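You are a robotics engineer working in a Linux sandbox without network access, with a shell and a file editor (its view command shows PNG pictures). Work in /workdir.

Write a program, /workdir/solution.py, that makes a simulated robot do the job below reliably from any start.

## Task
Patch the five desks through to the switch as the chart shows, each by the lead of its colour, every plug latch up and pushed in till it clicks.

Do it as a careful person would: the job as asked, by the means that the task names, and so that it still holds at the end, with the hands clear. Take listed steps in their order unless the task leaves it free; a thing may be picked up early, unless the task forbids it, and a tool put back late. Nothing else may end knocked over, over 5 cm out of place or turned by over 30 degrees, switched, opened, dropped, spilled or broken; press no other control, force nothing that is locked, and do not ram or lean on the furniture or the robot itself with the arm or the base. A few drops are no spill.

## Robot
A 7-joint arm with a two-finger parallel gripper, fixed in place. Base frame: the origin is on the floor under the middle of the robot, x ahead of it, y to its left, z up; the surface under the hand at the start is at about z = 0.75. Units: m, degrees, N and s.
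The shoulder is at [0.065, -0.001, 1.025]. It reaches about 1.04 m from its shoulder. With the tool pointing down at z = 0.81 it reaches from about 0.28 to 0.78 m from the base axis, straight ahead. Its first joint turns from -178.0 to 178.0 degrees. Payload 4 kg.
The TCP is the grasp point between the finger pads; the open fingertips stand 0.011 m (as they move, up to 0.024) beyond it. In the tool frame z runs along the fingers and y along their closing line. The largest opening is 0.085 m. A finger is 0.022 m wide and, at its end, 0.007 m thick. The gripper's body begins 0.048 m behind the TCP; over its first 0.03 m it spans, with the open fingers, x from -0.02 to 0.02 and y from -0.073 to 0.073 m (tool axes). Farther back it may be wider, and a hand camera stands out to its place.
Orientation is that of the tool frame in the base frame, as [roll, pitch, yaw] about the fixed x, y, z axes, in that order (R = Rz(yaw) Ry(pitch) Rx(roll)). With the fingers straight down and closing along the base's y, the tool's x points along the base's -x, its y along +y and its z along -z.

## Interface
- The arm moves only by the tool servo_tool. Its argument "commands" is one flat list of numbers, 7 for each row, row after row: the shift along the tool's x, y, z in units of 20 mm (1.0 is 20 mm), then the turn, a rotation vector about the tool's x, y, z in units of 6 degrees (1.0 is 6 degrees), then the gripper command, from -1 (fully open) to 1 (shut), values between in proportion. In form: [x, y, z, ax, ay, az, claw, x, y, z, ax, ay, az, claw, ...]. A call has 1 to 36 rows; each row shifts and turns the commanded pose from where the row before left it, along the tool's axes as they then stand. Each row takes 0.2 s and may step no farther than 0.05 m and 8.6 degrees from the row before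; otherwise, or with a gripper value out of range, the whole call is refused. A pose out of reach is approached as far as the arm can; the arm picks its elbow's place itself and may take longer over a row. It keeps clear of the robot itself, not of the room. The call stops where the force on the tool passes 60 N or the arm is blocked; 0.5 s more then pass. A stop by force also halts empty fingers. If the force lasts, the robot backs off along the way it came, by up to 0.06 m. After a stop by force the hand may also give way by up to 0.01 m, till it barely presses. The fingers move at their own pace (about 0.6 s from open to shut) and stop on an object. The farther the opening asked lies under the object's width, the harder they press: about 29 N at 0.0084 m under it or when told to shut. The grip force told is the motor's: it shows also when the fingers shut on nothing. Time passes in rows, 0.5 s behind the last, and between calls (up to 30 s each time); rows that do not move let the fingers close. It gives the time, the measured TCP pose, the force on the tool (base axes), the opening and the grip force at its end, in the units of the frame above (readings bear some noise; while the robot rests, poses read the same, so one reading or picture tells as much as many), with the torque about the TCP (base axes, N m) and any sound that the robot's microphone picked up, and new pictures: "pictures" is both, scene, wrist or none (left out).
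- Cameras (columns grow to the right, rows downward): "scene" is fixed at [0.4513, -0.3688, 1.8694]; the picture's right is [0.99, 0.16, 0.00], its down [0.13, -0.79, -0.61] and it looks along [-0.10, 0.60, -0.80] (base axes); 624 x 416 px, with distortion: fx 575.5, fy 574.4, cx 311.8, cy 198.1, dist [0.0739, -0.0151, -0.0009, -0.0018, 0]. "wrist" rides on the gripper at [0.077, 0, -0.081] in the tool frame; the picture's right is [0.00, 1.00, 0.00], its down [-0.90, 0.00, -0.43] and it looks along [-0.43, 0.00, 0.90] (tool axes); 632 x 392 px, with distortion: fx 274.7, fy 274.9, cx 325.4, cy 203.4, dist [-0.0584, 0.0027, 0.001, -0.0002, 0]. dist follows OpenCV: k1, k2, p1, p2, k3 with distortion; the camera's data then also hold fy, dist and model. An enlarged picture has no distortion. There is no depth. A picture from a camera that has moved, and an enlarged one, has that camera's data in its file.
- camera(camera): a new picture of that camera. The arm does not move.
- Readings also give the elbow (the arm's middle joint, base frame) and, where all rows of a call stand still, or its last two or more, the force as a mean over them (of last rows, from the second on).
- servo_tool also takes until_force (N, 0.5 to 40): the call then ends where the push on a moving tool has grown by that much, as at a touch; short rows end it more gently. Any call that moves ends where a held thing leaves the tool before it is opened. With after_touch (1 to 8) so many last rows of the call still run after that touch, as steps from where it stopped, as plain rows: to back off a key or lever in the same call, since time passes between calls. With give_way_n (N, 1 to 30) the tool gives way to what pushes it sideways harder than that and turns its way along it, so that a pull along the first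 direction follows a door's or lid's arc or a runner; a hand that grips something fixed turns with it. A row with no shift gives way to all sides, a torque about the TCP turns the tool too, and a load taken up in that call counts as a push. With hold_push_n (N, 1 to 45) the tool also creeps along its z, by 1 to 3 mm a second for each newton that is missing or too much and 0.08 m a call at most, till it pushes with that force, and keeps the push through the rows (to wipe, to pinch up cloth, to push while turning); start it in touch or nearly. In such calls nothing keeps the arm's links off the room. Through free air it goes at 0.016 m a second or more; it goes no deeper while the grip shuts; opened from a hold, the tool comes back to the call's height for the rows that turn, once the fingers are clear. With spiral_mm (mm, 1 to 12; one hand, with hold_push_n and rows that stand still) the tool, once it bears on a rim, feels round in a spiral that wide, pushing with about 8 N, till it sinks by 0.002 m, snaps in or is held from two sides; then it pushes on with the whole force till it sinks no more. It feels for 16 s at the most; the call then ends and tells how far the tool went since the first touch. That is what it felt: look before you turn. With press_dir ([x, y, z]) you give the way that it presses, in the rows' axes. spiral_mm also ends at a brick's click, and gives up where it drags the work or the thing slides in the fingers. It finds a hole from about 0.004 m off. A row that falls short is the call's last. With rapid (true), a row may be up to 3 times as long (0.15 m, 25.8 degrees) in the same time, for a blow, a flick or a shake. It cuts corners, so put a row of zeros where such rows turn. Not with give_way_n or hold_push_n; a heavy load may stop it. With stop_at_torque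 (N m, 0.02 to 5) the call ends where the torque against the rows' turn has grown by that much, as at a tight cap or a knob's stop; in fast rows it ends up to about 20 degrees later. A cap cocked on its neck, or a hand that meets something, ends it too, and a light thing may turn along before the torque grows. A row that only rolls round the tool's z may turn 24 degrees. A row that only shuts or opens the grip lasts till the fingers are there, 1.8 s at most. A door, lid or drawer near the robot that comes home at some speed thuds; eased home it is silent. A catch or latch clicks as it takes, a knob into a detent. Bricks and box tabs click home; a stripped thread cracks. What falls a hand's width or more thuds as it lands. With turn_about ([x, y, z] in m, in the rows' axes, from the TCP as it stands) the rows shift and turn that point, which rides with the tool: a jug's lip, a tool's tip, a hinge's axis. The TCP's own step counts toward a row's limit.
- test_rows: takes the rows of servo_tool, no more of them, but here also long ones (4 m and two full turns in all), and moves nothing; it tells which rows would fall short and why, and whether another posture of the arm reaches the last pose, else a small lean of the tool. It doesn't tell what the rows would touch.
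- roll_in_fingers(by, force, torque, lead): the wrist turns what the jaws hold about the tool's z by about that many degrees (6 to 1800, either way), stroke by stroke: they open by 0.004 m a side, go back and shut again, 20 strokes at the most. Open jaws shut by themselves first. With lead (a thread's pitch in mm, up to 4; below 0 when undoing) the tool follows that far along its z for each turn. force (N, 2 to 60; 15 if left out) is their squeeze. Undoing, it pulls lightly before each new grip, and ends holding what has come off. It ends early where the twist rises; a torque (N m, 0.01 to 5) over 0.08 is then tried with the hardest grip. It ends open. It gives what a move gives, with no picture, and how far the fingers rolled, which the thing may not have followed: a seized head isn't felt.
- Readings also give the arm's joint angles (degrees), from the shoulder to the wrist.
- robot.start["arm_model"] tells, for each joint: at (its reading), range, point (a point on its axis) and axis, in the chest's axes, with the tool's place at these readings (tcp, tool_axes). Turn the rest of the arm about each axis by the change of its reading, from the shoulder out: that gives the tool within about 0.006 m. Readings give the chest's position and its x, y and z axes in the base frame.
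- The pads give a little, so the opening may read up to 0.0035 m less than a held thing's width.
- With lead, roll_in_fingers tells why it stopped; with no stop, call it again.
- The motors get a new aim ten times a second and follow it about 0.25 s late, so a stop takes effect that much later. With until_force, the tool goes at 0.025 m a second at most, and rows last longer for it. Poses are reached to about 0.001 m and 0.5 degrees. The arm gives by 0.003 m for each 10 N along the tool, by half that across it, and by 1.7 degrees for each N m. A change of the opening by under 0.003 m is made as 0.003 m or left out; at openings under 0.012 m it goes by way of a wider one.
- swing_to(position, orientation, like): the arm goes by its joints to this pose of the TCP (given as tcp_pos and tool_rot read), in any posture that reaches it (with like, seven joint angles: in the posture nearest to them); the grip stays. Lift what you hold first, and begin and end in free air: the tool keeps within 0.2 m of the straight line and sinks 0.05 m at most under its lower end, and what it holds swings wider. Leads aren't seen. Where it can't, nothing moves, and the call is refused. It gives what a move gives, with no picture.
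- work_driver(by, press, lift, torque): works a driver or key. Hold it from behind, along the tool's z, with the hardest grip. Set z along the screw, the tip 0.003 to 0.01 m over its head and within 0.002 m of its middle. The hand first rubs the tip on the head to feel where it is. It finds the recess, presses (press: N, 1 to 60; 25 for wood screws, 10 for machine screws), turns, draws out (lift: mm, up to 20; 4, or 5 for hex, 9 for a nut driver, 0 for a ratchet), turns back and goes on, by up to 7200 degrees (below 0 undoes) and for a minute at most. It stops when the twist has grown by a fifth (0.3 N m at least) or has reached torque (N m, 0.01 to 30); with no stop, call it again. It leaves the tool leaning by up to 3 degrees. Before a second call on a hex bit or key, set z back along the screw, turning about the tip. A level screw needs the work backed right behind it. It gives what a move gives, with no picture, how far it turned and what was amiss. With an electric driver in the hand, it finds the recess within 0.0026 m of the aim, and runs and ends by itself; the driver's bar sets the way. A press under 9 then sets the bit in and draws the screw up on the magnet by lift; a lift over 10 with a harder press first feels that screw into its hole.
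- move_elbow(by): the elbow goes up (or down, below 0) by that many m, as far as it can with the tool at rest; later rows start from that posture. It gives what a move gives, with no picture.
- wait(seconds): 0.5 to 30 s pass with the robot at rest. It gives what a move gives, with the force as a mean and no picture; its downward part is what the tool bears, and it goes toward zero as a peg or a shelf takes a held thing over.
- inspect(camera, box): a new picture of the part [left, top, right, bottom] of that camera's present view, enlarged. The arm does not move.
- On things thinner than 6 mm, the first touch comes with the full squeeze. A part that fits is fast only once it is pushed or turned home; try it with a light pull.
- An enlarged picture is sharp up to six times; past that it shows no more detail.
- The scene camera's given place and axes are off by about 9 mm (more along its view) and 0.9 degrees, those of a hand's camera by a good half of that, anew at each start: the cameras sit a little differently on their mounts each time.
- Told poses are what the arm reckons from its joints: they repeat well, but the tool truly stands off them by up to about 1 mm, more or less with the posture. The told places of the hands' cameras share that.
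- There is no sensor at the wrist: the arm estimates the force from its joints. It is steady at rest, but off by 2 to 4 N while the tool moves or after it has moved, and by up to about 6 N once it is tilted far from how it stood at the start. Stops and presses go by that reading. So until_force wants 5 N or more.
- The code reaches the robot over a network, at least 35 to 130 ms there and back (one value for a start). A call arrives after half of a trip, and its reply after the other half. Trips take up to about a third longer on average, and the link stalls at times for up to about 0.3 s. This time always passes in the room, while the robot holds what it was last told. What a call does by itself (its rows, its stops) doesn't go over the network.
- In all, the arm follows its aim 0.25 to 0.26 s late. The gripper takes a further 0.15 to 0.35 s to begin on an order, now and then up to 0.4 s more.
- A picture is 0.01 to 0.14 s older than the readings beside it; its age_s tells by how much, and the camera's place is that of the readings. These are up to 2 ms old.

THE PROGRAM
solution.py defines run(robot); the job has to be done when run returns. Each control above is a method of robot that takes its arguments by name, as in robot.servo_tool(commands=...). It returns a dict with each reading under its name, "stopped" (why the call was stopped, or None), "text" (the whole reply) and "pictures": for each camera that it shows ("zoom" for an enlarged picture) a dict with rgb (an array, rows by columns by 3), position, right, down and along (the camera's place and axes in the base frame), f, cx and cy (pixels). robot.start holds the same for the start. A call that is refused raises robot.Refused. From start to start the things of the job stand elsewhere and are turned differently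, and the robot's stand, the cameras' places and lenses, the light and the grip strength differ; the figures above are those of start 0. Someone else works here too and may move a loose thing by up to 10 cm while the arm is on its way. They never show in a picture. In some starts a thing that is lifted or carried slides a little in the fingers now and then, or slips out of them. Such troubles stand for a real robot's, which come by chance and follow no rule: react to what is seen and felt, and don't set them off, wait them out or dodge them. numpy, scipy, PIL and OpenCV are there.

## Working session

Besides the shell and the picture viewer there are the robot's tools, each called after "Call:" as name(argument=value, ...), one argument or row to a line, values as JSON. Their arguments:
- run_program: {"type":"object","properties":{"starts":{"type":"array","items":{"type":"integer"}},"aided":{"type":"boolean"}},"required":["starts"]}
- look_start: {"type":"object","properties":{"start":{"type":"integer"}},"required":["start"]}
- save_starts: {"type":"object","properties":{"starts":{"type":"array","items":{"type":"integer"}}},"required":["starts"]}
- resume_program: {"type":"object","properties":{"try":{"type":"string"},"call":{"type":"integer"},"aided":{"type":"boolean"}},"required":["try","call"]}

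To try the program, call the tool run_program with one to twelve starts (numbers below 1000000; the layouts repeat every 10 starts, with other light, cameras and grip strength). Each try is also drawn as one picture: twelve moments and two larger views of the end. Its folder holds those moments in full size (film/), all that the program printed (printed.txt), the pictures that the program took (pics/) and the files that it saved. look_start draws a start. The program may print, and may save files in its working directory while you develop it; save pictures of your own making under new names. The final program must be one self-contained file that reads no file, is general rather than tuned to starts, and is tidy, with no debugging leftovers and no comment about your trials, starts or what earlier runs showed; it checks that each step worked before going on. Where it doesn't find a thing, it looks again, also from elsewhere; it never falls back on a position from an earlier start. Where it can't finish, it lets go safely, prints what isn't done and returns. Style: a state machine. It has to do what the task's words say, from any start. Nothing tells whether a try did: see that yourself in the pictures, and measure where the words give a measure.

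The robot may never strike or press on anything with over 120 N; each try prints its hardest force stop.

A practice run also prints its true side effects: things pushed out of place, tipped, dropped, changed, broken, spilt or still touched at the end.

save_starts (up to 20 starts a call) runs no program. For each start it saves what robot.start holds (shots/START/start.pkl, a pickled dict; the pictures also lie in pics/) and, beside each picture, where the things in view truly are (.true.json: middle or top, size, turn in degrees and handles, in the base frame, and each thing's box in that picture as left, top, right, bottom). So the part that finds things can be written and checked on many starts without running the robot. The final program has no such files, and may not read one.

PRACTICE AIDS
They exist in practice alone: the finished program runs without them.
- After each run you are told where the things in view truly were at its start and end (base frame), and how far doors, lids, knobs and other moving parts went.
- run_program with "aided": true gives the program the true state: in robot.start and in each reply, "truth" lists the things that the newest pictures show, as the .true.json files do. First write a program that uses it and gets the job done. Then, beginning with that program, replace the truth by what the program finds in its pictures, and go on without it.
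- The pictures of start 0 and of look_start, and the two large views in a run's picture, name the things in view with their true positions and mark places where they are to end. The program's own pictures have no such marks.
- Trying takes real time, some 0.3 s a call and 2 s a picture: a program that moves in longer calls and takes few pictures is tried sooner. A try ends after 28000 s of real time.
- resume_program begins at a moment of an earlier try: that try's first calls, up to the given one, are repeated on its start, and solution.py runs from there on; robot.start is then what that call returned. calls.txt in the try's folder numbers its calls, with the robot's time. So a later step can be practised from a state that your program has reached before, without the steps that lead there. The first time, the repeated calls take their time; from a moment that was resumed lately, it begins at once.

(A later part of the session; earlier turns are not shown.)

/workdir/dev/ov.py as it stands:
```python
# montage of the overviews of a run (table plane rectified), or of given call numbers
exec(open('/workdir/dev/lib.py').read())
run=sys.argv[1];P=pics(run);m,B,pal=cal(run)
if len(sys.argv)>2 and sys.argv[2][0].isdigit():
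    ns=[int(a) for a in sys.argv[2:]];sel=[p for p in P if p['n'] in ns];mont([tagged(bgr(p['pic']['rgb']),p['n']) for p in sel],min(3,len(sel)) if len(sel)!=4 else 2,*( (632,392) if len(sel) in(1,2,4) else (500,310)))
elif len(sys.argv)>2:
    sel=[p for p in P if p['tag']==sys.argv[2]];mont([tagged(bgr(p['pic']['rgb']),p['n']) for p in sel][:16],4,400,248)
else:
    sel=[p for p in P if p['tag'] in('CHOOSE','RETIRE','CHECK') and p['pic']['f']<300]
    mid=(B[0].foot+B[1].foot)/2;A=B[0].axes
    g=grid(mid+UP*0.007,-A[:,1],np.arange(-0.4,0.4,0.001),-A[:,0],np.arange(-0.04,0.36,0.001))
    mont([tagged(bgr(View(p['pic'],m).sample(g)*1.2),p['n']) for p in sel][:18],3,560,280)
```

Call:
run_program(
  starts=[40,41,42,43,44,45,46,47,48,49,1003,1008],
  aided=true,
)

```text
start 40: the program ran to its end; ended at 827 s after 406 calls; force stops 0; side effects: none; picture: runs/015_start40/film.png
truly, at the start (base frame, m): yellow patch lead middle [0.587, 0.305, 0.753]; yellow plug middle [0.453, 0.385, 0.756], turned 62.0 degrees; yellow plug middle [0.472, 0.422, 0.756], turned 62.0 degrees; blue patch lead middle [0.447, 0.111, 0.753]; blue plug middle [0.34, 0.232, 0.756], turned 34.0 degrees; blue plug middle [0.375, 0.255, 0.756], turned 34.0 degrees; red patch lead middle [0.26, 0.569, 0.753]; red plug middle [0.363, 0.444, 0.756], turned -133.0 degrees; red plug middle [0.392, 0.475, 0.756], turned -133.0 degrees; green patch lead middle [0.116, 0.514, 0.753]; green plug middle [0.257, 0.434, 0.756], turned -112.0 degrees; green plug middle [0.272, 0.473, 0.756], turned -112.0 degrees; orange patch lead middle [0.147, 0.363, 0.752]; orange plug middle [0.287, 0.282, 0.756], turned -113.0 degrees; orange plug middle [0.303, 0.321, 0.756],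 turned -113.0 degrees
truly, at the end (base frame, m): yellow patch lead middle [0.341, 0.395, 0.767]; yellow plug middle [0.298, 0.622, 0.78], turned -44.0 degrees; yellow plug middle [0.537, 0.383, 0.78], turned -44.0 degrees; blue patch lead middle [0.315, 0.398, 0.765]; blue plug middle [0.325, 0.595, 0.78], turned -45.0 degrees; blue plug middle [0.51, 0.41, 0.78], turned -45.0 degrees; red patch lead middle [0.377, 0.354, 0.762]; red plug middle [0.591, 0.329, 0.78], turned -46.0 degrees; red plug middle [0.352, 0.568, 0.78], turned -44.0 degrees; green patch lead middle [0.367, 0.346, 0.763]; green plug middle [0.564, 0.356, 0.78], turned -46.0 degrees; green plug middle [0.379, 0.541, 0.78], turned -44.0 degrees; orange patch lead middle [0.447, 0.31, 0.771]; orange plug middle [0.644, 0.276, 0.78], turned -47.0 degrees; orange plug middle [0.432, 0.487, 0.78], turned -44.0 degrees

start 41: the program ran to its end; ended at 1519 s after 772 calls; force stops 0; side effects: none; picture: runs/015_start41/film.png
truly, at the start (base frame, m): yellow patch lead middle [0.483, 0.253, 0.754]; yellow plug middle [0.414, 0.399, 0.756], turned 16.0 degrees; yellow plug middle [0.454, 0.41, 0.756], turned 16.0 degrees; blue patch lead middle [0.61, 0.191, 0.753]; blue plug middle [0.484, 0.293, 0.756], turned 44.0 degrees; blue plug middle [0.514, 0.322, 0.756], turned 44.0 degrees; red patch lead middle [0.318, 0.61, 0.754]; red plug middle [0.416, 0.478, 0.756], turned -143.0 degrees; red plug middle [0.44, 0.51, 0.756], turned -135.0 degrees; green patch lead middle [0.246, 0.644, 0.754]; green plug middle [0.28, 0.49, 0.756], turned -155.0 degrees; green plug middle [0.347, 0.511, 0.756], turned -141.0 degrees; orange patch lead middle [0.226, 0.466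, 0.753]; orange plug middle [0.292, 0.318, 0.756], turned -149.0 degrees; orange plug middle [0.327, 0.34, 0.756], turned -148.0 degrees
truly, at the end (base frame, m): yellow patch lead middle [0.359, 0.438, 0.762]; yellow plug middle [0.334, 0.657, 0.78], turned -43.0 degrees; yellow plug middle [0.572, 0.418, 0.78], turned -47.0 degrees; blue patch lead middle [0.408, 0.419, 0.77]; blue plug middle [0.361, 0.63, 0.78], turned -43.0 degrees; blue plug middle [0.546, 0.444, 0.78], turned -43.0 degrees; red patch lead middle [0.423, 0.391, 0.771]; red plug middle [0.626, 0.365, 0.78], turned -47.0 degrees; red plug middle [0.387, 0.603, 0.78], turned -43.0 degrees; green patch lead middle [0.363, 0.4, 0.771]; green plug middle [0.197, 0.569, 0.76], turned -172.0 degrees; green plug middle [0.599, 0.392, 0.78], turned -47.0 degrees; orange patch lead middle [0.493, 0.305, 0.768]; orange plug middle [0.679, 0.311, 0.78], turned -47.0 degrees; orange plug middle [0.468, 0.522, 0.78], turned -43.0 degrees
Not done: green lead in 010

start 42: the program ran to its end; ended at 1533 s after 837 calls; force stops 0; side effects: none; picture: runs/015_start42/film.png
truly, at the start (base frame, m): yellow patch lead middle [0.67, 0.162, 0.754]; yellow plug middle [0.58, 0.294, 0.756], turned 25.0 degrees; yellow plug middle [0.604, 0.31, 0.756], turned 33.0 degrees; blue patch lead middle [0.577, 0.153, 0.754]; blue plug middle [0.429, 0.2, 0.756], turned 57.0 degrees; blue plug middle [0.436, 0.244, 0.756], turned 62.0 degrees; red patch lead middle [0.224, 0.513, 0.755]; red plug middle [0.362, 0.427, 0.756], turned -112.0 degrees; red plug middle [0.378, 0.467, 0.757], turned -115.0 degrees; green patch lead middle [0.252, 0.547, 0.753]; green plug middle [0.269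, 0.382, 0.756], turned -165.0 degrees; green plug middle [0.337, 0.408, 0.758], turned -161.0 degrees; orange patch lead middle [0.163, 0.35, 0.752]; orange plug middle [0.294, 0.256, 0.756], turned -118.0 degrees; orange plug middle [0.314, 0.293, 0.756], turned -118.0 degrees
truly, at the end (base frame, m): yellow patch lead middle [0.356, 0.29, 0.766]; yellow plug middle [0.231, 0.362, 0.761], turned -1.0 degrees; yellow plug middle [0.572, 0.348, 0.78], turned -47.0 degrees; blue patch lead middle [0.397, 0.118, 0.751]; blue plug middle [0.378, 0.278, 0.76], turned 4.0 degrees; blue plug middle [0.424, 0.277, 0.756], turned -3.0 degrees; red patch lead middle [0.413, 0.318, 0.765]; red plug middle [0.626, 0.294, 0.78], turned -46.0 degrees; red plug middle [0.387, 0.532, 0.78], turned -43.0 degrees; green patch lead middle [0.36, 0.367, 0.763]; green plug middle [0.37, 0.209, 0.757], turned -83.0 degrees; green plug middle [0.357, 0.206, 0.758], turned -87.0 degrees; orange patch lead middle [0.477, 0.247, 0.766]; orange plug middle [0.679, 0.24, 0.78], turned -47.0 degrees; orange plug middle [0.468, 0.452, 0.78], turned -43.0 degrees
Not done: yellow lead in 007
Not done: blue lead in 008
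Not done: blue lead in 1
Not done: green lead in 010
Not done: green lead in 3

start 43: the program ran to its end; ended at 721 s after 352 calls; force stops 0; side effects: none; picture: runs/015_start43/film.png
truly, at the start (base frame, m): yellow patch lead middle [0.553, 0.195, 0.753]; yellow plug middle [0.417, 0.283, 0.756], turned 50.0 degrees; yellow plug middle [0.444, 0.315, 0.756], turned 50.0 degrees; blue patch lead middle [0.434, 0.209, 0.753]; blue plug middle [0.287, 0.254, 0.756], turned 80.0 degrees; blue plug middle [0.294, 0.295, 0.756], turned 80.0 degrees; red patch lead middle [0.166, 0.67, 0.753]; red plug middle [0.233, 0.539, 0.756], turned -169.0 degrees; red plug middle [0.274, 0.547, 0.756], turned -169.0 degrees; green patch lead middle [0.168, 0.513, 0.753]; green plug middle [0.263, 0.382, 0.756], turned -137.0 degrees; green plug middle [0.293, 0.411, 0.756], turned -137.0 degrees; orange patch lead middle [0.067, 0.356, 0.749]; orange plug middle [0.214, 0.291, 0.756], turned -107.0 degrees; orange plug middle [0.226, 0.331, 0.756], turned -107.0 degrees
truly, at the end (base frame, m): yellow patch lead middle [0.252, 0.409, 0.762]; yellow plug middle [0.227, 0.622, 0.78], turned -44.0 degrees; yellow plug middle [0.466, 0.383, 0.78], turned -46.0 degrees; blue patch lead middle [0.249, 0.393, 0.766]; blue plug middle [0.254, 0.595, 0.78], turned -45.0 degrees; blue plug middle [0.44, 0.41, 0.78], turned -45.0 degrees; red patch lead middle [0.327, 0.368, 0.773]; red plug middle [0.52, 0.329, 0.78], turned -45.0 degrees; red plug middle [0.281, 0.568, 0.78], turned -44.0 degrees; green patch lead middle [0.304, 0.355, 0.773]; green plug middle [0.493, 0.356, 0.779], turned -44.0 degrees; green plug middle [0.308, 0.541,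 0.78], turned -45.0 degrees; orange patch lead middle [0.37, 0.282, 0.761]; orange plug middle [0.574, 0.275, 0.78], turned -46.0 degrees; orange plug middle [0.362, 0.487, 0.78], turned -44.0 degrees

start 44: the program ran to its end; ended at 677 s after 333 calls; force stops 0; side effects: none; picture: runs/015_start44/film.png
truly, at the start (base frame, m): yellow patch lead middle [0.635, 0.203, 0.753]; yellow plug middle [0.49, 0.276, 0.756], turned 56.0 degrees; yellow plug middle [0.514, 0.311, 0.756], turned 56.0 degrees; blue patch lead middle [0.571, 0.059, 0.753]; blue plug middle [0.461, 0.178, 0.756], turned 35.0 degrees; blue plug middle [0.495, 0.202, 0.756], turned 35.0 degrees; red patch lead middle [0.252, 0.555, 0.753]; red plug middle [0.362, 0.436, 0.756], turned -130.0 degrees; red plug middle [0.389, 0.468, 0.756], turned -130.0 degrees; green patch lead middle [0.301, 0.451, 0.753]; green plug middle [0.39, 0.334, 0.756], turned -159.0 degrees; green plug middle [0.429, 0.349, 0.756], turned -159.0 degrees; orange patch lead middle [0.232, 0.377, 0.753]; orange plug middle [0.34, 0.257, 0.756], turned -130.0 degrees; orange plug middle [0.367, 0.289, 0.756], turned -130.0 degrees
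truly, at the end (base frame, m): yellow patch lead middle [0.377, 0.366, 0.762]; yellow plug middle [0.334, 0.586, 0.78], turned -43.0 degrees; yellow plug middle [0.572, 0.348, 0.78], turned -46.0 degrees; blue patch lead middle [0.37, 0.354, 0.764]; blue plug middle [0.36, 0.559, 0.78], turned -44.0 degrees; blue plug middle [0.546, 0.374, 0.78], turned -44.0 degrees; red patch lead middle [0.409, 0.321, 0.763]; red plug middle [0.626, 0.294, 0.78], turned -46.0 degrees; red plug middle [0.387, 0.533, 0.78], turned -44.0 degrees; green patch lead middle [0.41, 0.312, 0.765]; green plug middle [0.599, 0.321, 0.78], turned -45.0 degrees; green plug middle [0.414, 0.506, 0.78], turned -45.0 degrees; orange patch lead middle [0.455, 0.298, 0.762]; orange plug middle [0.679, 0.24, 0.78], turned -47.0 degrees; orange plug middle [0.467, 0.452, 0.78], turned -47.0 degrees

start 45: the program ran to its end; ended at 840 s after 428 calls; force stops 0; side effects: none; picture: runs/015_start45/film.png
truly, at the start (base frame, m): yellow patch lead middle [0.603, -0.126, 0.753]; yellow plug middle [0.546, 0.02, 0.756], turned 24.0 degrees; yellow plug middle [0.584, 0.037, 0.756], turned 24.0 degrees; blue patch lead middle [0.37, -0.124, 0.752]; blue plug middle [0.434, 0.024, 0.756], turned -31.0 degrees; blue plug middle [0.47, 0.003, 0.756], turned -31.0 degrees; red patch lead middle [0.632, 0.365, 0.753]; red plug middle [0.608, 0.21, 0.756], turned 169.0 degrees; red plug middle [0.649, 0.202, 0.756], turned 169.0 degrees; green patch lead middle [0.475, 0.395, 0.754]; green plug middle [0.472, 0.235, 0.756], turned -175.0 degrees; green plug middle [0.499, 0.234, 0.756], turned -178.0 degrees; orange patch lead middle [0.427, 0.279, 0.753]; orange plug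 middle [0.399, 0.116, 0.756], turned 177.0 degrees; orange plug middle [0.441, 0.122, 0.756], turned 176.0 degrees
truly, at the end (base frame, m): yellow patch lead middle [0.52, 0.156, 0.762]; yellow plug middle [0.65, 0.329, 0.78], turned -90.0 degrees; yellow plug middle [0.65, -0.009, 0.78], turned -90.0 degrees; blue patch lead middle [0.504, 0.155, 0.766]; blue plug middle [0.65, 0.291, 0.779], turned -90.0 degrees; blue plug middle [0.65, 0.029, 0.78], turned -90.0 degrees; red patch lead middle [0.518, 0.081, 0.768]; red plug middle [0.65, -0.084, 0.78], turned -92.0 degrees; red plug middle [0.65, 0.253, 0.78], turned -88.0 degrees; green patch lead middle [0.507, 0.078, 0.764]; green plug middle [0.65, -0.047, 0.78], turned -90.0 degrees; green plug middle [0.65, 0.215, 0.78], turned -89.0 degrees; orange patch lead middle [0.518, 0.021, 0.764]; orange plug middle [0.65, -0.16, 0.78], turned -91.0 degrees; orange plug middle [0.65, 0.14, 0.78], turned -91.0 degrees

start 46: the program ran to its end; ended at 980 s after 505 calls; force stops 0; side effects: none; picture: runs/015_start46/film.png
truly, at the start (base frame, m): yellow patch lead middle [0.563, 0.216, 0.753]; yellow plug middle [0.451, 0.333, 0.756], turned 36.0 degrees; yellow plug middle [0.485, 0.358, 0.756], turned 36.0 degrees; blue patch lead middle [0.427, 0.118, 0.753]; blue plug middle [0.285, 0.196, 0.756], turned 54.0 degrees; blue plug middle [0.31, 0.23, 0.756], turned 54.0 degrees; red patch lead middle [0.245, 0.482, 0.753]; red plug middle [0.376, 0.382, 0.756], turned -108.0 degrees; red plug middle [0.389, 0.422, 0.756], turned -108.0 degrees; green patch lead middle [0.097, 0.541, 0.754]; green plug middle [0.158, 0.399, 0.756], turned -136.0 degrees; green plug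 middle [0.225, 0.428, 0.756], turned -137.0 degrees; orange patch lead middle [0.151, 0.429, 0.753]; orange plug middle [0.258, 0.309, 0.756], turned -128.0 degrees; orange plug middle [0.286, 0.34, 0.756], turned -132.0 degrees
truly, at the end (base frame, m): yellow patch lead middle [0.305, 0.365, 0.765]; yellow plug middle [0.263, 0.586, 0.78], turned -43.0 degrees; yellow plug middle [0.502, 0.347, 0.78], turned -44.0 degrees; blue patch lead middle [0.3, 0.352, 0.766]; blue plug middle [0.29, 0.559, 0.78], turned -43.0 degrees; blue plug middle [0.475, 0.374, 0.78], turned -45.0 degrees; red patch lead middle [0.336, 0.322, 0.769]; red plug middle [0.555, 0.294, 0.779], turned -45.0 degrees; red plug middle [0.316, 0.533, 0.78], turned -44.0 degrees; green patch lead middle [0.358, 0.325, 0.764]; green plug middle [0.343, 0.506, 0.78], turned -46.0 degrees; green plug middle [0.528, 0.321, 0.78], turned -46.0 degrees; orange patch lead middle [0.385, 0.298, 0.768]; orange plug middle [0.609, 0.24, 0.78], turned -46.0 degrees; orange plug middle [0.397, 0.452, 0.78], turned -46.0 degrees

start 47: the program ran to its end; ended at 1086 s after 539 calls; force stops 0; side effects: none; picture: runs/015_start47/film.png
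truly, at the start (base frame, m): yellow patch lead middle [0.537, 0.365, 0.753]; yellow plug middle [0.403, 0.443, 0.756], turned 65.0 degrees; yellow plug middle [0.421, 0.481, 0.756], turned 65.0 degrees; blue patch lead middle [0.356, 0.221, 0.753]; blue plug middle [0.247, 0.341, 0.756], turned 35.0 degrees; blue plug middle [0.282, 0.365, 0.756], turned 35.0 degrees; red patch lead middle [0.162, 0.746, 0.753]; red plug middle [0.233, 0.607, 0.756], turned -156.0 degrees; red plug middle [0.272, 0.624, 0.756], turned -156.0 degrees; green patch lead middle [0.148, 0.579, 0.753]; green plug middle [0.229, 0.439, 0.756], turned -142.0 degrees; green plug middle [0.262, 0.465, 0.756], turned -142.0 degrees; orange patch lead middle [0.001, 0.623, 0.753]; orange plug middle [0.082, 0.483, 0.756], turned -143.0 degrees; orange plug middle [0.115, 0.509, 0.756], turned -143.0 degrees
truly, at the end (base frame, m): yellow patch lead middle [0.237, 0.522, 0.771]; yellow plug middle [0.192, 0.728, 0.78], turned -45.0 degrees; yellow plug middle [0.431, 0.489, 0.78], turned -45.0 degrees; blue patch lead middle [0.252, 0.483, 0.769]; blue plug middle [0.219, 0.701, 0.78], turned -45.0 degrees; blue plug middle [0.404, 0.516, 0.78], turned -44.0 degrees; red patch lead middle [0.288, 0.474, 0.767]; red plug middle [0.484, 0.436, 0.78], turned -47.0 degrees; red plug middle [0.246, 0.674, 0.78], turned -43.0 degrees; green patch lead middle [0.262, 0.449, 0.77]; green plug middle [0.458, 0.462, 0.78], turned -45.0 degrees; green plug middle [0.273, 0.647, 0.78], turned -45.0 degrees; orange patch lead middle [0.326, 0.411, 0.766]; orange plug middle [0.538, 0.382, 0.78], turned -47.0 degrees; orange plug middle [0.327, 0.593, 0.78], turned -43.0 degrees

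start 48: the program ran to its end; ended at 891 s after 441 calls; force stops 0; side effects: none; picture: runs/015_start48/film.png
truly, at the start (base frame, m): yellow patch lead middle [0.625, 0.266, 0.753]; yellow plug middle [0.486, 0.336, 0.756], turned 67.0 degrees; yellow plug middle [0.503, 0.375, 0.756], turned 67.0 degrees; blue patch lead middle [0.41, 0.187, 0.753]; blue plug middle [0.309, 0.313, 0.756], turned 31.0 degrees; blue plug middle [0.345, 0.335, 0.756], turned 31.0 degrees; red patch lead middle [0.238, 0.582, 0.754]; red plug middle [0.365, 0.48, 0.756], turned -122.0 degrees; red plug middle [0.385, 0.516, 0.756], turned -123.0 degrees; green patch lead middle [0.227, 0.583, 0.755]; green plug middle [0.261, 0.429, 0.756], turned -151.0 degrees; green plug middle [0.308, 0.438, 0.756], turned -160.0 degrees; orange patch lead middle [0.095, 0.501, 0.753]; orange plug middle [0.188, 0.37, 0.756], turned -137.0 degrees; orange plug middle [0.219, 0.398, 0.756], turned -137.0 degrees
truly, at the end (base frame, m): yellow patch lead middle [0.312, 0.461, 0.767]; yellow plug middle [0.263, 0.657, 0.78], turned -45.0 degrees; yellow plug middle [0.502, 0.418, 0.78], turned -45.0 degrees; blue patch lead middle [0.308, 0.427, 0.764]; blue plug middle [0.289, 0.63, 0.78], turned -44.0 degrees; blue plug middle [0.475, 0.445, 0.78], turned -44.0 degrees; red patch lead middle [0.341, 0.389, 0.77]; red plug middle [0.556, 0.364, 0.78], turned -45.0 degrees; red plug middle [0.316, 0.603, 0.78], turned -45.0 degrees; green patch lead middle [0.332, 0.38, 0.765]; green plug middle [0.529, 0.391, 0.78], turned -45.0 degrees; green plug middle [0.343, 0.577, 0.78], turned -44.0 degrees; orange patch lead middle [0.388, 0.347, 0.762]; orange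 plug middle [0.609, 0.311, 0.78], turned -46.0 degrees; orange plug middle [0.397, 0.523, 0.78], turned -46.0 degrees

start 49: the program ran to its end; ended at 768 s after 384 calls; force stops 0; side effects: none; picture: runs/015_start49/film.png
truly, at the start (base frame, m): yellow patch lead middle [0.625, -0.08, 0.753]; yellow plug middle [0.57, 0.064, 0.756], turned 28.0 degrees; yellow plug middle [0.608, 0.084, 0.756], turned 28.0 degrees; blue patch lead middle [0.35, -0.108, 0.75]; blue plug middle [0.407, 0.044, 0.756], turned -28.0 degrees; blue plug middle [0.444, 0.024, 0.756], turned -28.0 degrees; red patch lead middle [0.64, 0.338, 0.753]; red plug middle [0.607, 0.187, 0.756], turned 161.0 degrees; red plug middle [0.647, 0.174, 0.756], turned 161.0 degrees; green patch lead middle [0.503, 0.298, 0.753]; green plug middle [0.499, 0.136, 0.756], turned -174.0 degrees; green plug middle [0.541, 0.141, 0.756], turned -174.0 degrees; orange patch lead middle [0.421, 0.335, 0.753]; orange plug middle [0.419, 0.174, 0.756], turned -173.0 degrees; orange plug middle [0.461, 0.179, 0.756], turned -173.0 degrees
truly, at the end (base frame, m): yellow patch lead middle [0.524, 0.156, 0.763]; yellow plug middle [0.65, 0.329, 0.78], turned -88.0 degrees; yellow plug middle [0.65, -0.008, 0.78], turned -92.0 degrees; blue patch lead middle [0.504, 0.157, 0.764]; blue plug middle [0.65, 0.291, 0.78], turned -90.0 degrees; blue plug middle [0.65, 0.03, 0.78], turned -91.0 degrees; red patch lead middle [0.515, 0.095, 0.763]; red plug middle [0.65, -0.085, 0.78], turned -90.0 degrees; red plug middle [0.65, 0.254, 0.78], turned -91.0 degrees; green patch lead middle [0.506, 0.073, 0.762]; green plug middle [0.65, -0.047, 0.78], turned -90.0 degrees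; green plug middle [0.65, 0.215, 0.78], turned -88.0 degrees; orange patch lead middle [0.512, -0.014, 0.76]; orange plug middle [0.651, -0.161, 0.78], turned -91.0 degrees; orange plug middle [0.65, 0.139, 0.78], turned -89.0 degrees

start 1003: the program ran to its end; ended at 796 s after 459 calls; force stops 0; side effects: patch orange lead a on the floor; patch orange lead b on the floor; picture: runs/015_start1003/film.png
truly, at the start (base frame, m): yellow patch lead middle [0.553, 0.195, 0.753]; yellow plug middle [0.417, 0.283, 0.756], turned 50.0 degrees; yellow plug middle [0.444, 0.315, 0.756], turned 50.0 degrees; blue patch lead middle [0.434, 0.209, 0.753]; blue plug middle [0.287, 0.254, 0.756], turned 80.0 degrees; blue plug middle [0.294, 0.295, 0.756], turned 80.0 degrees; red patch lead middle [0.166, 0.67, 0.753]; red plug middle [0.233, 0.539, 0.756], turned -169.0 degrees; red plug middle [0.274, 0.547, 0.756], turned -169.0 degrees; green patch lead middle [0.168, 0.513, 0.753]; green plug middle [0.263, 0.382, 0.756], turned -137.0 degrees; green plug middle [0.293, 0.411, 0.756], turned -137.0 degrees; orange patch lead middle [0.067, 0.356, 0.749]; orange plug middle [0.214, 0.291, 0.756], turned -107.0 degrees; orange plug middle [0.226, 0.331, 0.756], turned -107.0 degrees; patch chart middle [0.567, 0.595, 0.883], turned -46.0 degrees
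truly, at the end (base frame, m): yellow patch lead middle [0.25, 0.41, 0.761]; yellow plug middle [0.227, 0.622, 0.78], turned -44.0 degrees; yellow plug middle [0.466, 0.383, 0.78], turned -47.0 degrees; blue patch lead middle [0.24, 0.404, 0.762]; blue plug middle [0.254, 0.595, 0.78], turned -45.0 degrees; blue plug middle [0.439, 0.41, 0.78], turned -46.0 degrees; red patch lead middle [0.329, 0.365, 0.766]; red plug middle [0.52, 0.329, 0.78], turned -45.0 degrees; red plug middle [0.281, 0.568, 0.78], turned -44.0 degrees; green patch lead middle [0.296, 0.348, 0.762]; green plug middle [0.493, 0.356, 0.78], turned -45.0 degrees; green plug middle [0.308, 0.541, 0.78], turned -45.0 degrees; orange patch lead middle [0.059, 0.199, 0.062]; orange plug middle [-0.104, 0.273, 0.019], turned 17.0 degrees
Not done: orange lead in 012
Not done: orange lead in 6

start 1008: the program ran to its end; ended at 1146 s after 641 calls; force stops 0; side effects: patch red lead a on the floor; patch red lead b on the floor; patch green lead a on the floor; patch green lead b on the floor; picture: runs/015_start1008/film.png
truly, at the start (base frame, m): yellow patch lead middle [0.625, 0.266, 0.753]; yellow plug middle [0.486, 0.336, 0.756], turned 67.0 degrees; yellow plug middle [0.503, 0.375, 0.756], turned 67.0 degrees; blue patch lead middle [0.41, 0.187, 0.753]; blue plug middle [0.309, 0.313, 0.756], turned 31.0 degrees; blue plug middle [0.345, 0.335, 0.756], turned 31.0 degrees; red patch lead middle [0.239, 0.582, 0.754]; red plug middle [0.365, 0.48, 0.756], turned -122.0 degrees; red plug middle [0.385, 0.515, 0.756], turned -123.0 degrees; green patch lead middle [0.227, 0.583, 0.755]; green plug middle [0.261, 0.43, 0.756], turned -151.0 degrees; green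 plug middle [0.307, 0.438, 0.756], turned -159.0 degrees; orange patch lead middle [0.095, 0.501, 0.753]; orange plug middle [0.188, 0.37, 0.756], turned -137.0 degrees; orange plug middle [0.219, 0.398, 0.756], turned -137.0 degrees
truly, at the end (base frame, m): yellow patch lead middle [0.272, 0.463, 0.766]; yellow plug middle [0.262, 0.657, 0.78], turned -45.0 degrees; yellow plug middle [0.501, 0.419, 0.78], turned -47.0 degrees; blue patch lead middle [0.301, 0.48, 0.773]; blue plug middle [0.288, 0.63, 0.78], turned -47.0 degrees; blue plug middle [0.474, 0.445, 0.78], turned -47.0 degrees; red plug middle [-0.101, 0.275, 0.007], turned -33.0 degrees; green plug middle [-0.208, 0.472, 0.006], turned 71.0 degrees; orange patch lead middle [0.399, 0.424, 0.785]; orange plug middle [0.609, 0.311, 0.78], turned -47.0 degrees; orange plug middle [0.397, 0.523, 0.78], turned -44.0 degrees
Not done: red lead in 009
Not done: red lead in 4
Not done: green lead in 010
Not done: green lead in 3
```

```bash
cd /workdir && cat runs/015_*/exc.txt 2>/dev/null | tail -20; python3 dev/brief.py 015_start41 015_start42 | cut -c1-260
```

```text
===== 015_start41
 [SHORT ['row 12 (row 12: joint 4 at its end (1 is at the shoulder); short by 0.008 m and 7.] [SHORT ['row 17 (row 17: joint 4 at its end (1 is at the shoulder); short by 0.003 m and 4.]
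24 INS yel>2 (0.457,0.405) 105 s0.97 |n0.79 k2.0 G(22 r0 u0) h-1 g13.9 |a0.61 p-0.4 x0.3 z-0.0 k1.0 m6 P17 P24! S0.2k1.9
51 INS yel>007 (0.415,0.395) 100 s0.95 |n0.79 k2.2 G(22 r0 u0) h-1 g13.9 |a0.59 p-0.1 x0.2 z0.0 k0.7 m1 [STOP stopped in row 10: it sank and bears again, or is held from two sides; the commanded ] sp9 P17! S0.3k1.4
81 INS ora>012 (0.325,0.346) -55 s0.87 |n0.78 k1.9 G(22 r0 u0) h4 g13.9 |a0.52 p-5.0 x0.2 z0.8 k1.0 m8 P17! S-0.1k1.8
107 INS ora>6 (0.320,0.256) -60 s0.93 |n0.78 k1.9 G(22 r-0 u0) h-1 g13.9 |a0.68 p-0.0 x0.2 z-0.1 k0.6 m8 P17! S-0.2k1.7
135 INS red>009 (0.435,0.513) -45 s0.94 |n0.78 k2.3 cov G(22 r8 u0) h-1 g14.4 |a0.59 p-0.6 x0.0 z-0.6 k0.7 m1 [STOP stopped in row 10: it sank and bears again, or is held from two sides; the commanded ] sp8 P17 P24 P31 P38 S-5.3k1.7 >REGRIP >PUSH P17 P24 P31! 
178 INS red>4 (0.406,0.498) -45 s0.94 |n0.79 k2.0 G(22 r0 u0) h-1 g13.9 |a0.68 p-0.3 x0.2 z-0.0 k0.9 m8 P17 P24! S0.1k1.8
208 INS gre>010 (0.289,0.395) -35 s0.00 |n0.53 k-3.6 cov G(22 r0 u48) ERR[-0.6, -0.0, -0.3] y2.1 t88 h-1 g8.9 >CHOOSE
221 INS blu>1 (0.519,0.317) 135 s0.75 |n0.55 k-3.7 cov G(22 r0 u30) h-1 g13.9 |a0.63 p0.0 x0.5 z0.2 k0.9 m9 P17! S0.4k1.8
248 INS blu>008 (0.461,0.310) 100 s0.94 |n0.71 k0.2 cov G(22 r0 u0) h-1 g13.9 >SET_DO >CHOOSE
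267 TOW blu>008 (0.345,0.179) -170 s0.95 tow [-294.8 -134.4 24.5] 18 [-248.4 -308.3 24.5] -37 h-0 g3.6
283 TOW blu>008 (0.367,0.171) 127 s0.00 tow [-300.6 -205.2 24.5] 20 [-152. -339. 24.5] 19 h3 g0.7
295 TOW blu>008 (0.363,0.172) 132 s0.00 tow [-301.4 -202.1 24.5] 20 [-152.8 -335.9 24.5] 18 h3 g1.2
307 TOW blu>008 (0.363,0.173) 127 s0.00 tow [-302.9 -198.3 24.5] 28 [ -85.2 -374.4 24.5] 23 h-0 g3.1
322 TOW blu>008 (0.508,0.028) -130 s0.89 tow [-299.7 -319. 24.5] 8 [-226.3 -287.2 24.5] 16
331 TOW blu>008 (0.504,0.033) -145 s0.87 tow [-299.9 -320.2 24.5] 8 [-223.5 -296.2 24.5] 21 h-0 g3.1
346 INS blu>008 (0.535,0.095) -135 s0.90 |n0.79 k2.1 None >TOW tow [-233.6 -295. 24.5] 4 [-202.3 -270.2 24.5] 26 h-1 g3.6
363 TOW blu>008 (0.511,0.119) -150 s0.88 tow [-234.9 -269.1 24.5] 6 [-183.4 -238.2 24.5] 36 h-1 g3.1
378 TOW blu>008 (0.468,0.116) -155 s0.91 tow [-267.7 -243.8 24.5] 6 [-221.7 -205.3 24.5] 42 h-1 g3.6
393 INS blu>008 (0.478,0.508) 30 s0.88 ERR[-14.4, 19.1, 92.9] y-16.0 t89 >CHOOSE
400 TOW blu>008 (0.476,0.509) 30 s0.90 tow None
404 INS blu>008 (0.476,0.509) 30 s0.91 ERR[-13.8, 19.4, 92.9] y-17.0 t89 >CHOOSE
411 TOW blu>008 (0.478,0.508) 25 s0.88 tow None
415 INS gre>010 (0.391,0.425) 43 s0.00 ERR[-251.2, 72.6, -70.1] y153.8 t37 >TOW tow [-287.6 96.2 24.5] 4 [-283. 136. 24.5] -5 h-1 g4.1 [heard thud [0.9, -0.8, -2.4]]
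432 INS blu>008 (0.380,0.404) 115 s0.93 |n0.66 k1.4 None ERR[0.3, 0.5, 7.3] y0.3 t83 >TOW tow [-227.3 -84.3 24.5] 18 [-225.2 -264.3 24.5] 22 h-0 g4.1
449 INS blu>008 (0.393,0.397) 115 s0.95 |n0.70 k0.9 G(22 r0 u0) ERR[-0.3, 0.4, 5.1] y-1.7 t82 h-1 g13.9 |a0.60 p-31.2 x0.5 z4.9 k0.3 ERR[-0.4, 0.8, 7.6] y0.8 t82 >TURN_O >CHOOSE
477 INS blu>008 (0.259,0.498) 120 s0.91 |n0.76 k1.2 G(22 r0 u0) ERR[-0.4, 0.4, 3.4] y-0.4 t77 h2 g13.9 |a0.73 p8.9 x0.9 z3.3 k0.4 NONOSE m8 P17 P24 P31! S0.3k1.6
508 TOW gre>010 (0.148,0.334) -135 s0.83 tow [-298.3 141.4 24.5] 16 [-234.7 -5.4 24.5] -53 h-1 g3.6 [heard thud [0.0, 0.5, -1.7]]
524 TOW gre>010 (0.198,0.312) -155 s0.92 tow [-119.1 -33.8 24.5] 8 [-39.6 -24.1 24.5] 9 h-0 g3.1
539 TOW gre>010 (0.267,0.322) -145 s0.94 tow [-172.5 0.2 24.5] 12 [-213.6 -112.6 24.5] -43 h-1 g3.6
554 TOW gre>010 (0.221,0.307) -155 s0.74 tow [-300.3 63.1 24.5] 12 [-248.8 -45.3 24.5] -40 h4 g0.0
566 TOW gre>010 (0.209,0.301) -155 s0.93 tow [-297.3 61.7 24.5] 14 [-240.5 -66.2 24.5] -41 h-1 g4.1
581 INS gre>3 (0.284,0.370) 155 s0.92 |n0.79 k1.9 G(22 r0 u0) h4 g13.9 |a0.77 p0.5 x0.4 z0.1 k0.9 m9 P17! S0.3k1.8
608 TOW gre>010 (0.345,0.191) -110 s0.94 tow [-296.6 -72.1 24.5] 14 [-250.8 60.2 24.5] 41 h-0 g4.1
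624 TOW gre>010 (0.281,0.274) -100 s0.96 tow [-292.4 32.5 24.5] 16 [-258.9 189. 24.5] 41 h-0 g3.1
639 TOW gre>010 (0.267,0.257) 0 s0.90 tow [-298.1 36.1 24.5] 14 [-245.5 165.9 24.5] 34 h-0 g3.1
654 TOW gre>010 (0.185,0.359) -35 s0.95 tow [-280.2 172.1 24.5] 10 [-223. 90.1 24.5] -68 h-1 g3.6
669 TOW gre>010 (0.189,0.394) -100 s0.93 tow [-243.7 180.2 24.5] 6 [-203.6 135.6 24.5] -38 h-1 g3.1
684 TOW gre>010 (0.192,0.440) -130 s0.95 tow [-231.8 195.4 24.5] 4 [-198.5 173.3 24.5] -25 h-1 g3.1
699 INS gre>010 (0.213,0.467) -140 s0.92 |n0.83 k-0.2 G(22 r0 u0) ERR[0.5, -0.2, -0.3] y-179.6 t90 h-1 g13.9 |a0.60 p-6.8 x0.3 z0.1 k-0.1 NONOSE ERR[0.7, 0.7, -0.3] y-180.0 t90 >TURN_O >CHOOSE
727 INS gre>010 (0.186,0.570) 100 s0.98 |n0.49 k-0.4 G(22 r0 u0) ERR[-0.2, 1.5, 2.4] y178.2 t83 h-1 g13.9 |a0.54 p4.9 x0.6 z1.0 k-0.1 ERR[-0.0, 0.4, 1.6] y-180.0 t85 >TURN_O >CHOOSE S-0.4k1.5 S-0.0k1.8 S0.2k1.7 S-0.0k1.8 S0.0k1.8 S-0.4k1.9 S-0.2k1.6 S0.1k1.6 S
===== 015_start42
26 INS ora>012 (0.309,0.296) -30 s0.91 |n0.78 k2.1 G(22 r0 u0) h-0 g14.1 |a0.59 p-0.6 x0.1 z-0.7 k1.0 m8 P17! S-0.6k2.1
52 INS ora>6 (0.353,0.193) -50 s0.96 |n0.78 k2.1 G(22 r0 u0) h-0 g14.1 |a0.53 p0.1 x0.2 z-0.2 k1.1 m0 [STOP stopped in row 10: it sank and bears again, or is held from two sides; the commanded ] sp8 P17! S-0.9k1.8
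83 INS yel>2 (0.609,0.309) 120 s0.90 |n0.79 k2.1 None >TOW tow [ -52.3 -278.9 24.5] 30 [-253.9 -501.1 24.5] -24 h-0 g4.1
101 INS red>009 (0.373,0.472) -25 s0.90 |n0.80 k1.9 G(22 r0 u0) h-0 g14.1 |a0.73 p2.8 x0.3 z-0.3 k0.8 m7 P17! S-0.6k2.2
128 INS red>4 (0.359,0.429) -20 s0.90 |n0.79 k2.3 None >TOW tow [-134.5 184.6 24.5] 18 [-293.8 268.4 24.5] 36 h-1 g3.7
146 INS red>4 (0.232,0.387) -30 s0.83 |n0.79 k2.0 G(22 r0 u48) h-1 g4.1 >CHOOSE
160 INS red>4 (0.268,0.363) -40 s0.88 |n0.78 k2.1 G(19 r0 u48) h-0 g4.1 >CHOOSE
174 INS red>4 (0.304,0.340) -40 s0.86 |n0.77 k2.0 None >TOW tow [-215.2 157.6 24.5] 12 [-275.8 261.2 24.5] 19 h-0 g4.1 [SHORT ['row 1']]
193 INS red>4 (0.209,0.372) -35 s0.85 |n0.79 k2.1 G(22 r-0 u0) h-1 g14.1 [heard thud [-0.6, -0.9, -0.1]] |a0.61 p-0.2 x0.1 z-0.7 k1.1 m7 P17! S-0.5k2.1
223 INS yel>2 (0.703,0.066) 90 s0.89 |n0.78 k2.2 G(22 r0 u0) h-1 g14.1 |a0.55 p-0.3 x0.0 z-0.8 k1.1 m1 [STOP stopped in row 10: it sank and bears again, or is held from two sides; the commanded ] sp11 P17! S-0.2k2.1
251 INS yel>007 (0.533,0.201) 110 s0.91 |n0.75 k2.0 cov None >TOW tow [ -83.2 -341.5 24.5] 28 [-174.6 -76.8 24.5] 3 h-0 g4.1 [SHORT ['row 1']]
270 INS yel>007 (0.518,0.229) 45 s0.94 |n0.52 k-0.3 cov G(22 r0 u0) ERR[-0.6, 1.1, 3.1] y-176.4 t94 h-0 g14.1 >SET_DO >CHOOSE
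293 INS yel>007 (0.445,0.124) -5 s0.94 |n0.49 k-0.3 G(22 r0 u0) ERR[-1.4, -0.9, 3.1] y-179.8 t95 h-1 g17.8 >CHOOSE
309 TOW yel>007 (0.447,0.123) -5 s0.93 tow [-295.5 -35.9 24.5] 6 [-245.3 -68.7 24.5] -21 h-0 g3.0
325 INS yel>007 (0.454,0.090) -25 s0.94 |n0.51 k-0.5 G(22 r0 u0) ERR[-0.7, -1.4, 2.1] y179.4 t94 h-1 g14.1 |a0.64 p-1.2 x-0.0 z-0.1 k-0.3 ERR[-0.8, 0.0, -0.1] y179.9 t91 >TURN_O >CHOOSE
356 INS yel>007 (0.184,0.488) 130 s0.94 |n0.48 k-3.2 G(22 r0 u0) ERR[-1.0, 0.0, 11.0] y6.7 t107 h-0 g17.8 >CHOOSE
373 TOW yel>007 (0.185,0.490) 130 s0.97 tow [-189.5 247.8 24.5] 4 [-196.3 208.4 24.5] -2 h-0 g8.5
386 INS yel>007 (0.186,0.491) 125 s0.96 ERR[-10.3, 1.4, 11.6] y14.0 t108 >CHOOSE
393 TOW yel>007 (0.185,0.490) 130 s0.95 tow [-190.2 235.8 24.5] 4 [-193.9 196. 24.5] 0 h-0 g3.7
408 INS yel>007 (0.226,0.466) 110 s0.95 |n0.52 k0.6 G(22 r0 u6) ERR[-0.6, -1.3, 14.2] y20.7 t111 h-0 g18.1 >CHOOSE
425 TOW yel>007 (0.226,0.466) 110 s0.95 tow [-189.4 205.3 24.5] 4 [-209.2 170.5 24.5] -2 h-1 g8.5
438 INS yel>007 (0.226,0.466) 110 s0.95 |n0.17 k-2.6 G(22 r0 u0) ERR[-1.1, 0.2, 14.3] y24.0 t111 >TOW tow [-195.2 194.8 24.5] 4 [-211.3 158.2 24.5] 4 h-0 g3.7
455 INS yel>007 (0.243,0.426) 100 s0.95 |n0.57 k0.4 G(22 r0 u0) ERR[-1.5, -0.1, 14.2] y31.9 t110 h-1 g16.6 >CHOOSE
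472 TOW yel>007 (0.243,0.426) 100 s0.95 tow [-209.2 167.5 24.5] 4 [-235.6 137.4 24.5] -5 h-1 g7.0
488 INS yel>007 (0.243,0.384) 105 s0.95 |n0.78 k0.1 G(22 r0 u0) ERR[-1.1, -0.1, 11.0] y40.7 t107 h-1 g11.8 >TURN_O >CHOOSE
509 INS yel>007 (0.232,0.384) 95 s0.96 |n0.80 k0.1 G(22 r0 u0) ERR[-2.0, -0.5, 9.2] y44.3 t104 h-1 g11.8 >TURN_O >CHOOSE
530 INS yel>007 (0.225,0.374) 100 s0.96 |n0.81 k0.2 G(22 r-0 u0) ERR[-1.7, -0.2, 9.2] y43.5 t105 h-1 g11.8 >TURN_O >CHOOSE
551 INS yel>007 (0.225,0.377) 95 s0.94 |n0.68 k-0.3 G(22 r0 u0) ERR[-0.8, -0.1, 4.1] y19.1 t99 h-1 g11.8 >TURN_O >CHOOSE
572 INS yel>007 (0.224,0.378) 90 s0.93 |n0.56 k-0.2 G(22 r0 u0) ERR[-1.2, -0.5, 4.1] y16.2 t99 h-1 g11.8 >TURN_O >CHOOSE
593 INS yel>007 (0.222,0.377) 90 s0.94 |n0.56 k-0.2 G(22 r0 u0) ERR[-0.4, -0.7, 4.2] y14.4 t99 h-1 g11.8 >TURN_O >CHOOSE
614 INS yel>007 (0.219,0.371) 90 s0.94 |n0.81 k-0.2 G(22 r0 u0) ERR[-0.4, 0.2, 4.0] y18.4 t98 h-1 g11.8 >TURN_O >CHOOSE
635 INS yel>007 (0.218,0.364) 95 s0.94 |n0.77 k-0.1 G(22 r-0 u0) ERR[-1.1, 0.2, 4.1] y18.3 t98 h-1 g11.8 >TURN_O >CHOOSE
656 INS yel>007 (0.215,0.361) 95 s0.95 |n0.82 k-0.4 G(22 r0 u0) ERR[-1.3, 0.2, 4.1] y18.9 t98 h-0 g11.8 >TURN_O >CHOOSE
677 INS yel>007 (0.218,0.358) 90 s0.92 |n0.55 k-0.3 G(22 r-0 u0) ERR[-1.3, -0.5, 4.2] y13.9 t99 h-1 g11.8 >TURN_O >CHOOSE
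698 INS yel>007 (0.220,0.357) 85 s0.91 |n0.56 k-0.1 G(22 r0 u0) ERR[-1.1, -0.5, 4.2] y12.5 t98 h-1 g11.8 >TURN_O >CHOOSE
722 INS yel>007 (0.225,0.354) 85 s0.94 |n0.54 k-0.1 G(22 r0 u0) ERR[-0.7, -0.1, 4.1] y11.7 t98 h-1 g11.8 >TURN_O >CHOOSE
746 INS yel>007 (0.211,0.354) 95 s0.94 |n0.55 k-0.3 G(22 r0 u0) ERR[-0.6, -0.2, 4.1] y12.5 t98 h-1 g11.8 >TURN_O >CHOOSE
767 INS yel>007 (0.210,0.347) 95 s0.95 |n0.83 k-0.4 G(22 r0 u0) ERR[-0.3, -0.4, 4.1] y16.7 t97 h-1 g11.8 >TURN_O >CHOOSE
788 INS yel>007 (0.204,0.355) 95 s0.95 |n0.83 k-0.2 G(22 r0 u0) ERR[-1.0, 0.1, 4.1] y16.3 t97 h-1 g11.8 >TURN_O >CHOOSE
809 INS yel>007 (0.218,0.364) 85 s0.93 |n0.69 k-0.3 G(22 r-0 u0) ERR[-0.9, -0.7, 4.1] y13.9 t97 h-1 g11.8 >TURN_O >CHOOSE S-0.9k1.9 S-1.0k2.0 S-0.1k2.1 S-0.5k2.0 S-0.5k2.1 [time 1532.6 calls 837 rounds 41]
```

```bash
cd /workdir && python3 dev/ov.py 015_start41
```

```text
(no output)
```

View /workdir/tmp/a.png

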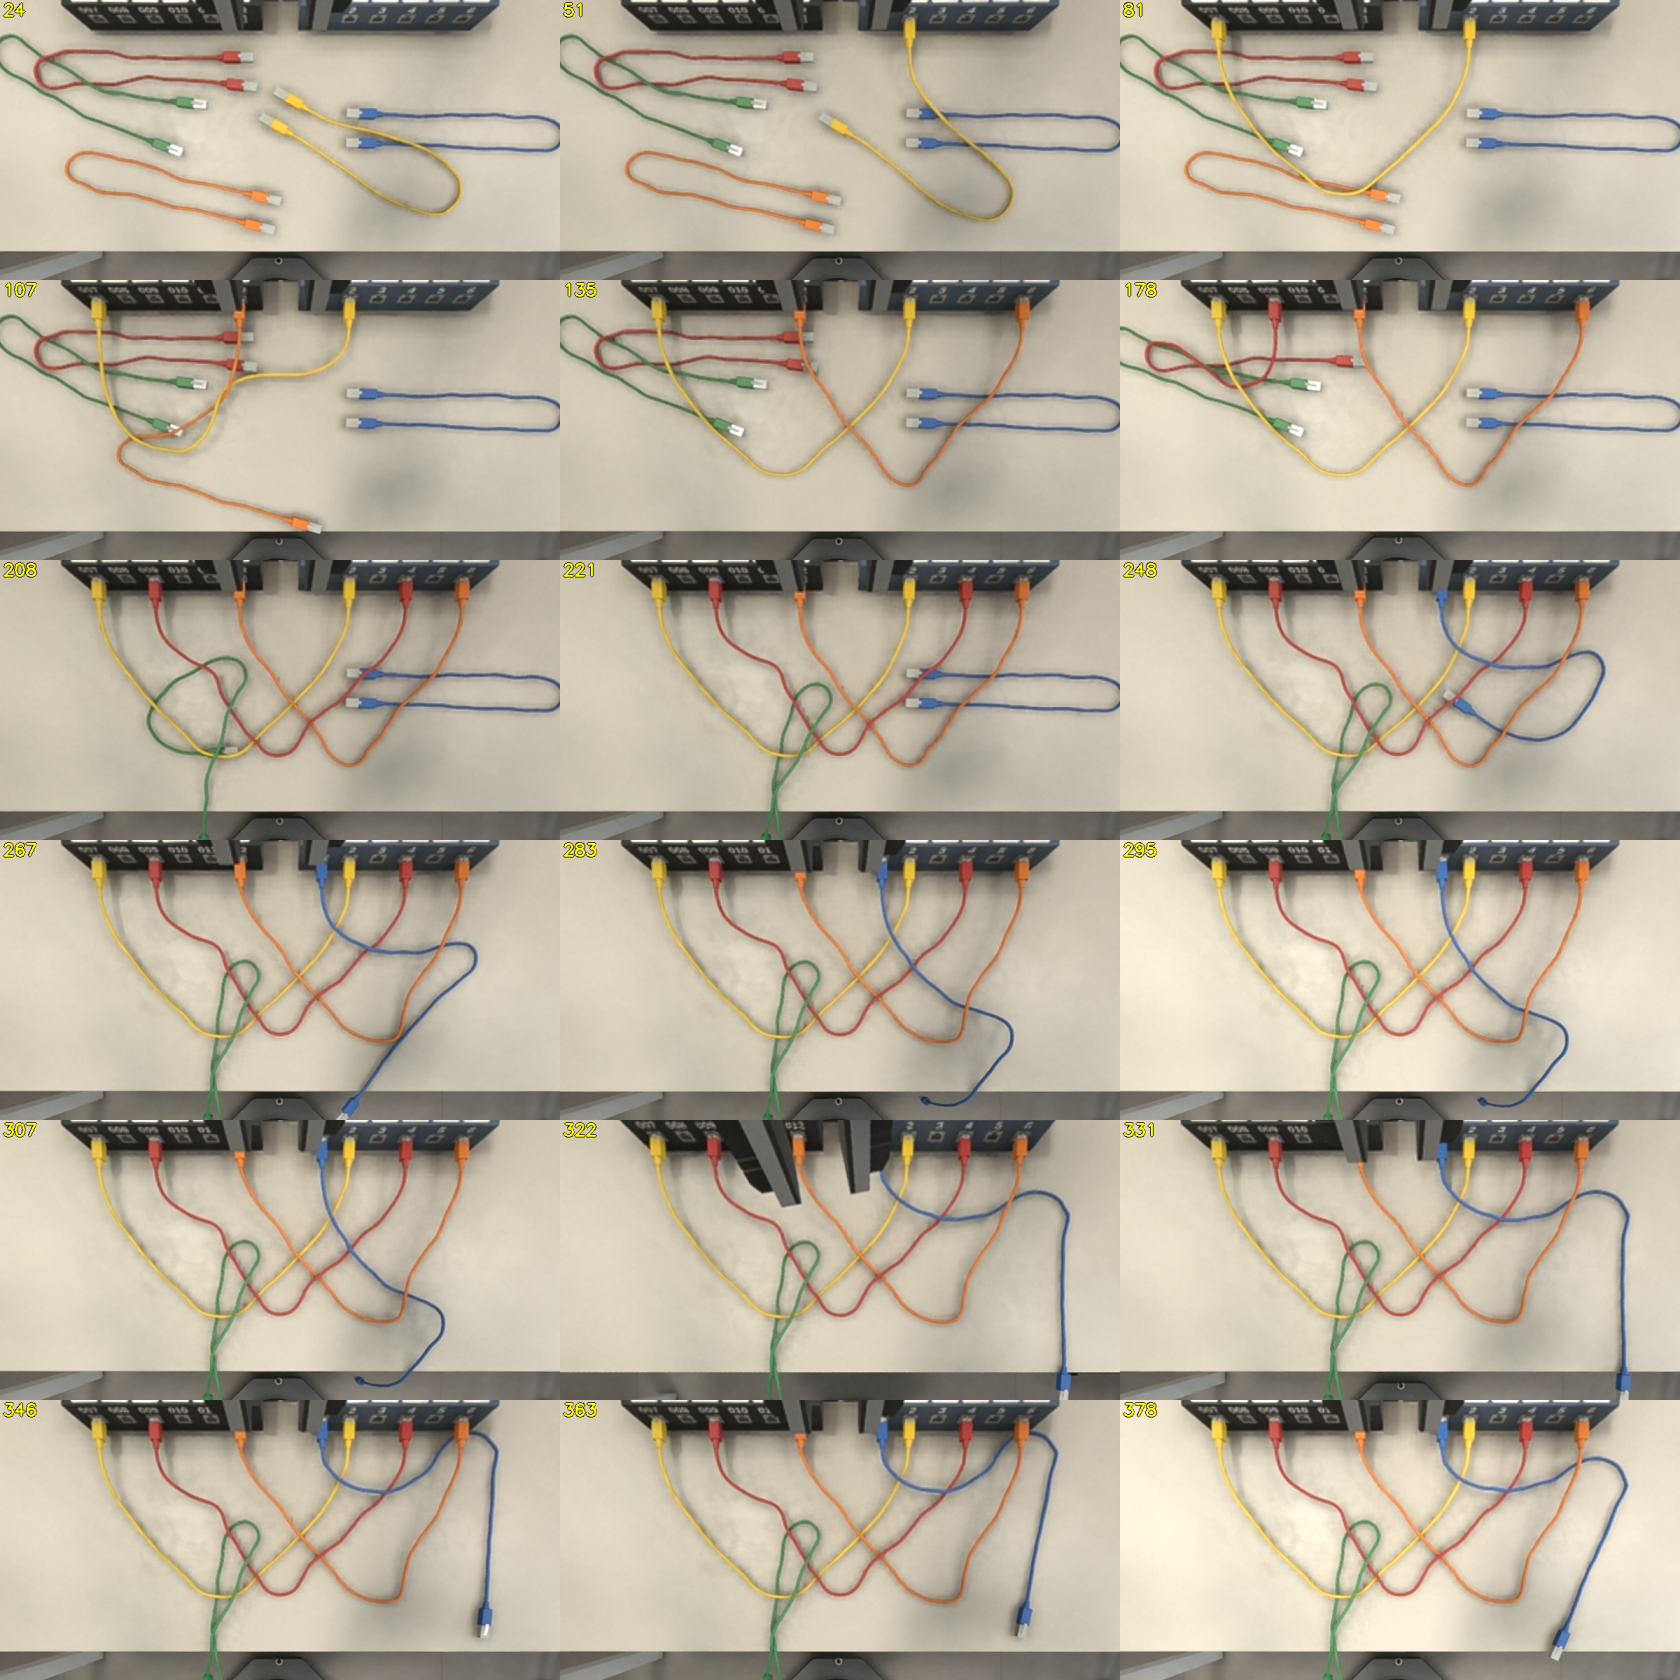

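```bash
cd /workdir && python3 dev/ov.py 015_start42
```

```text
(no output)
```

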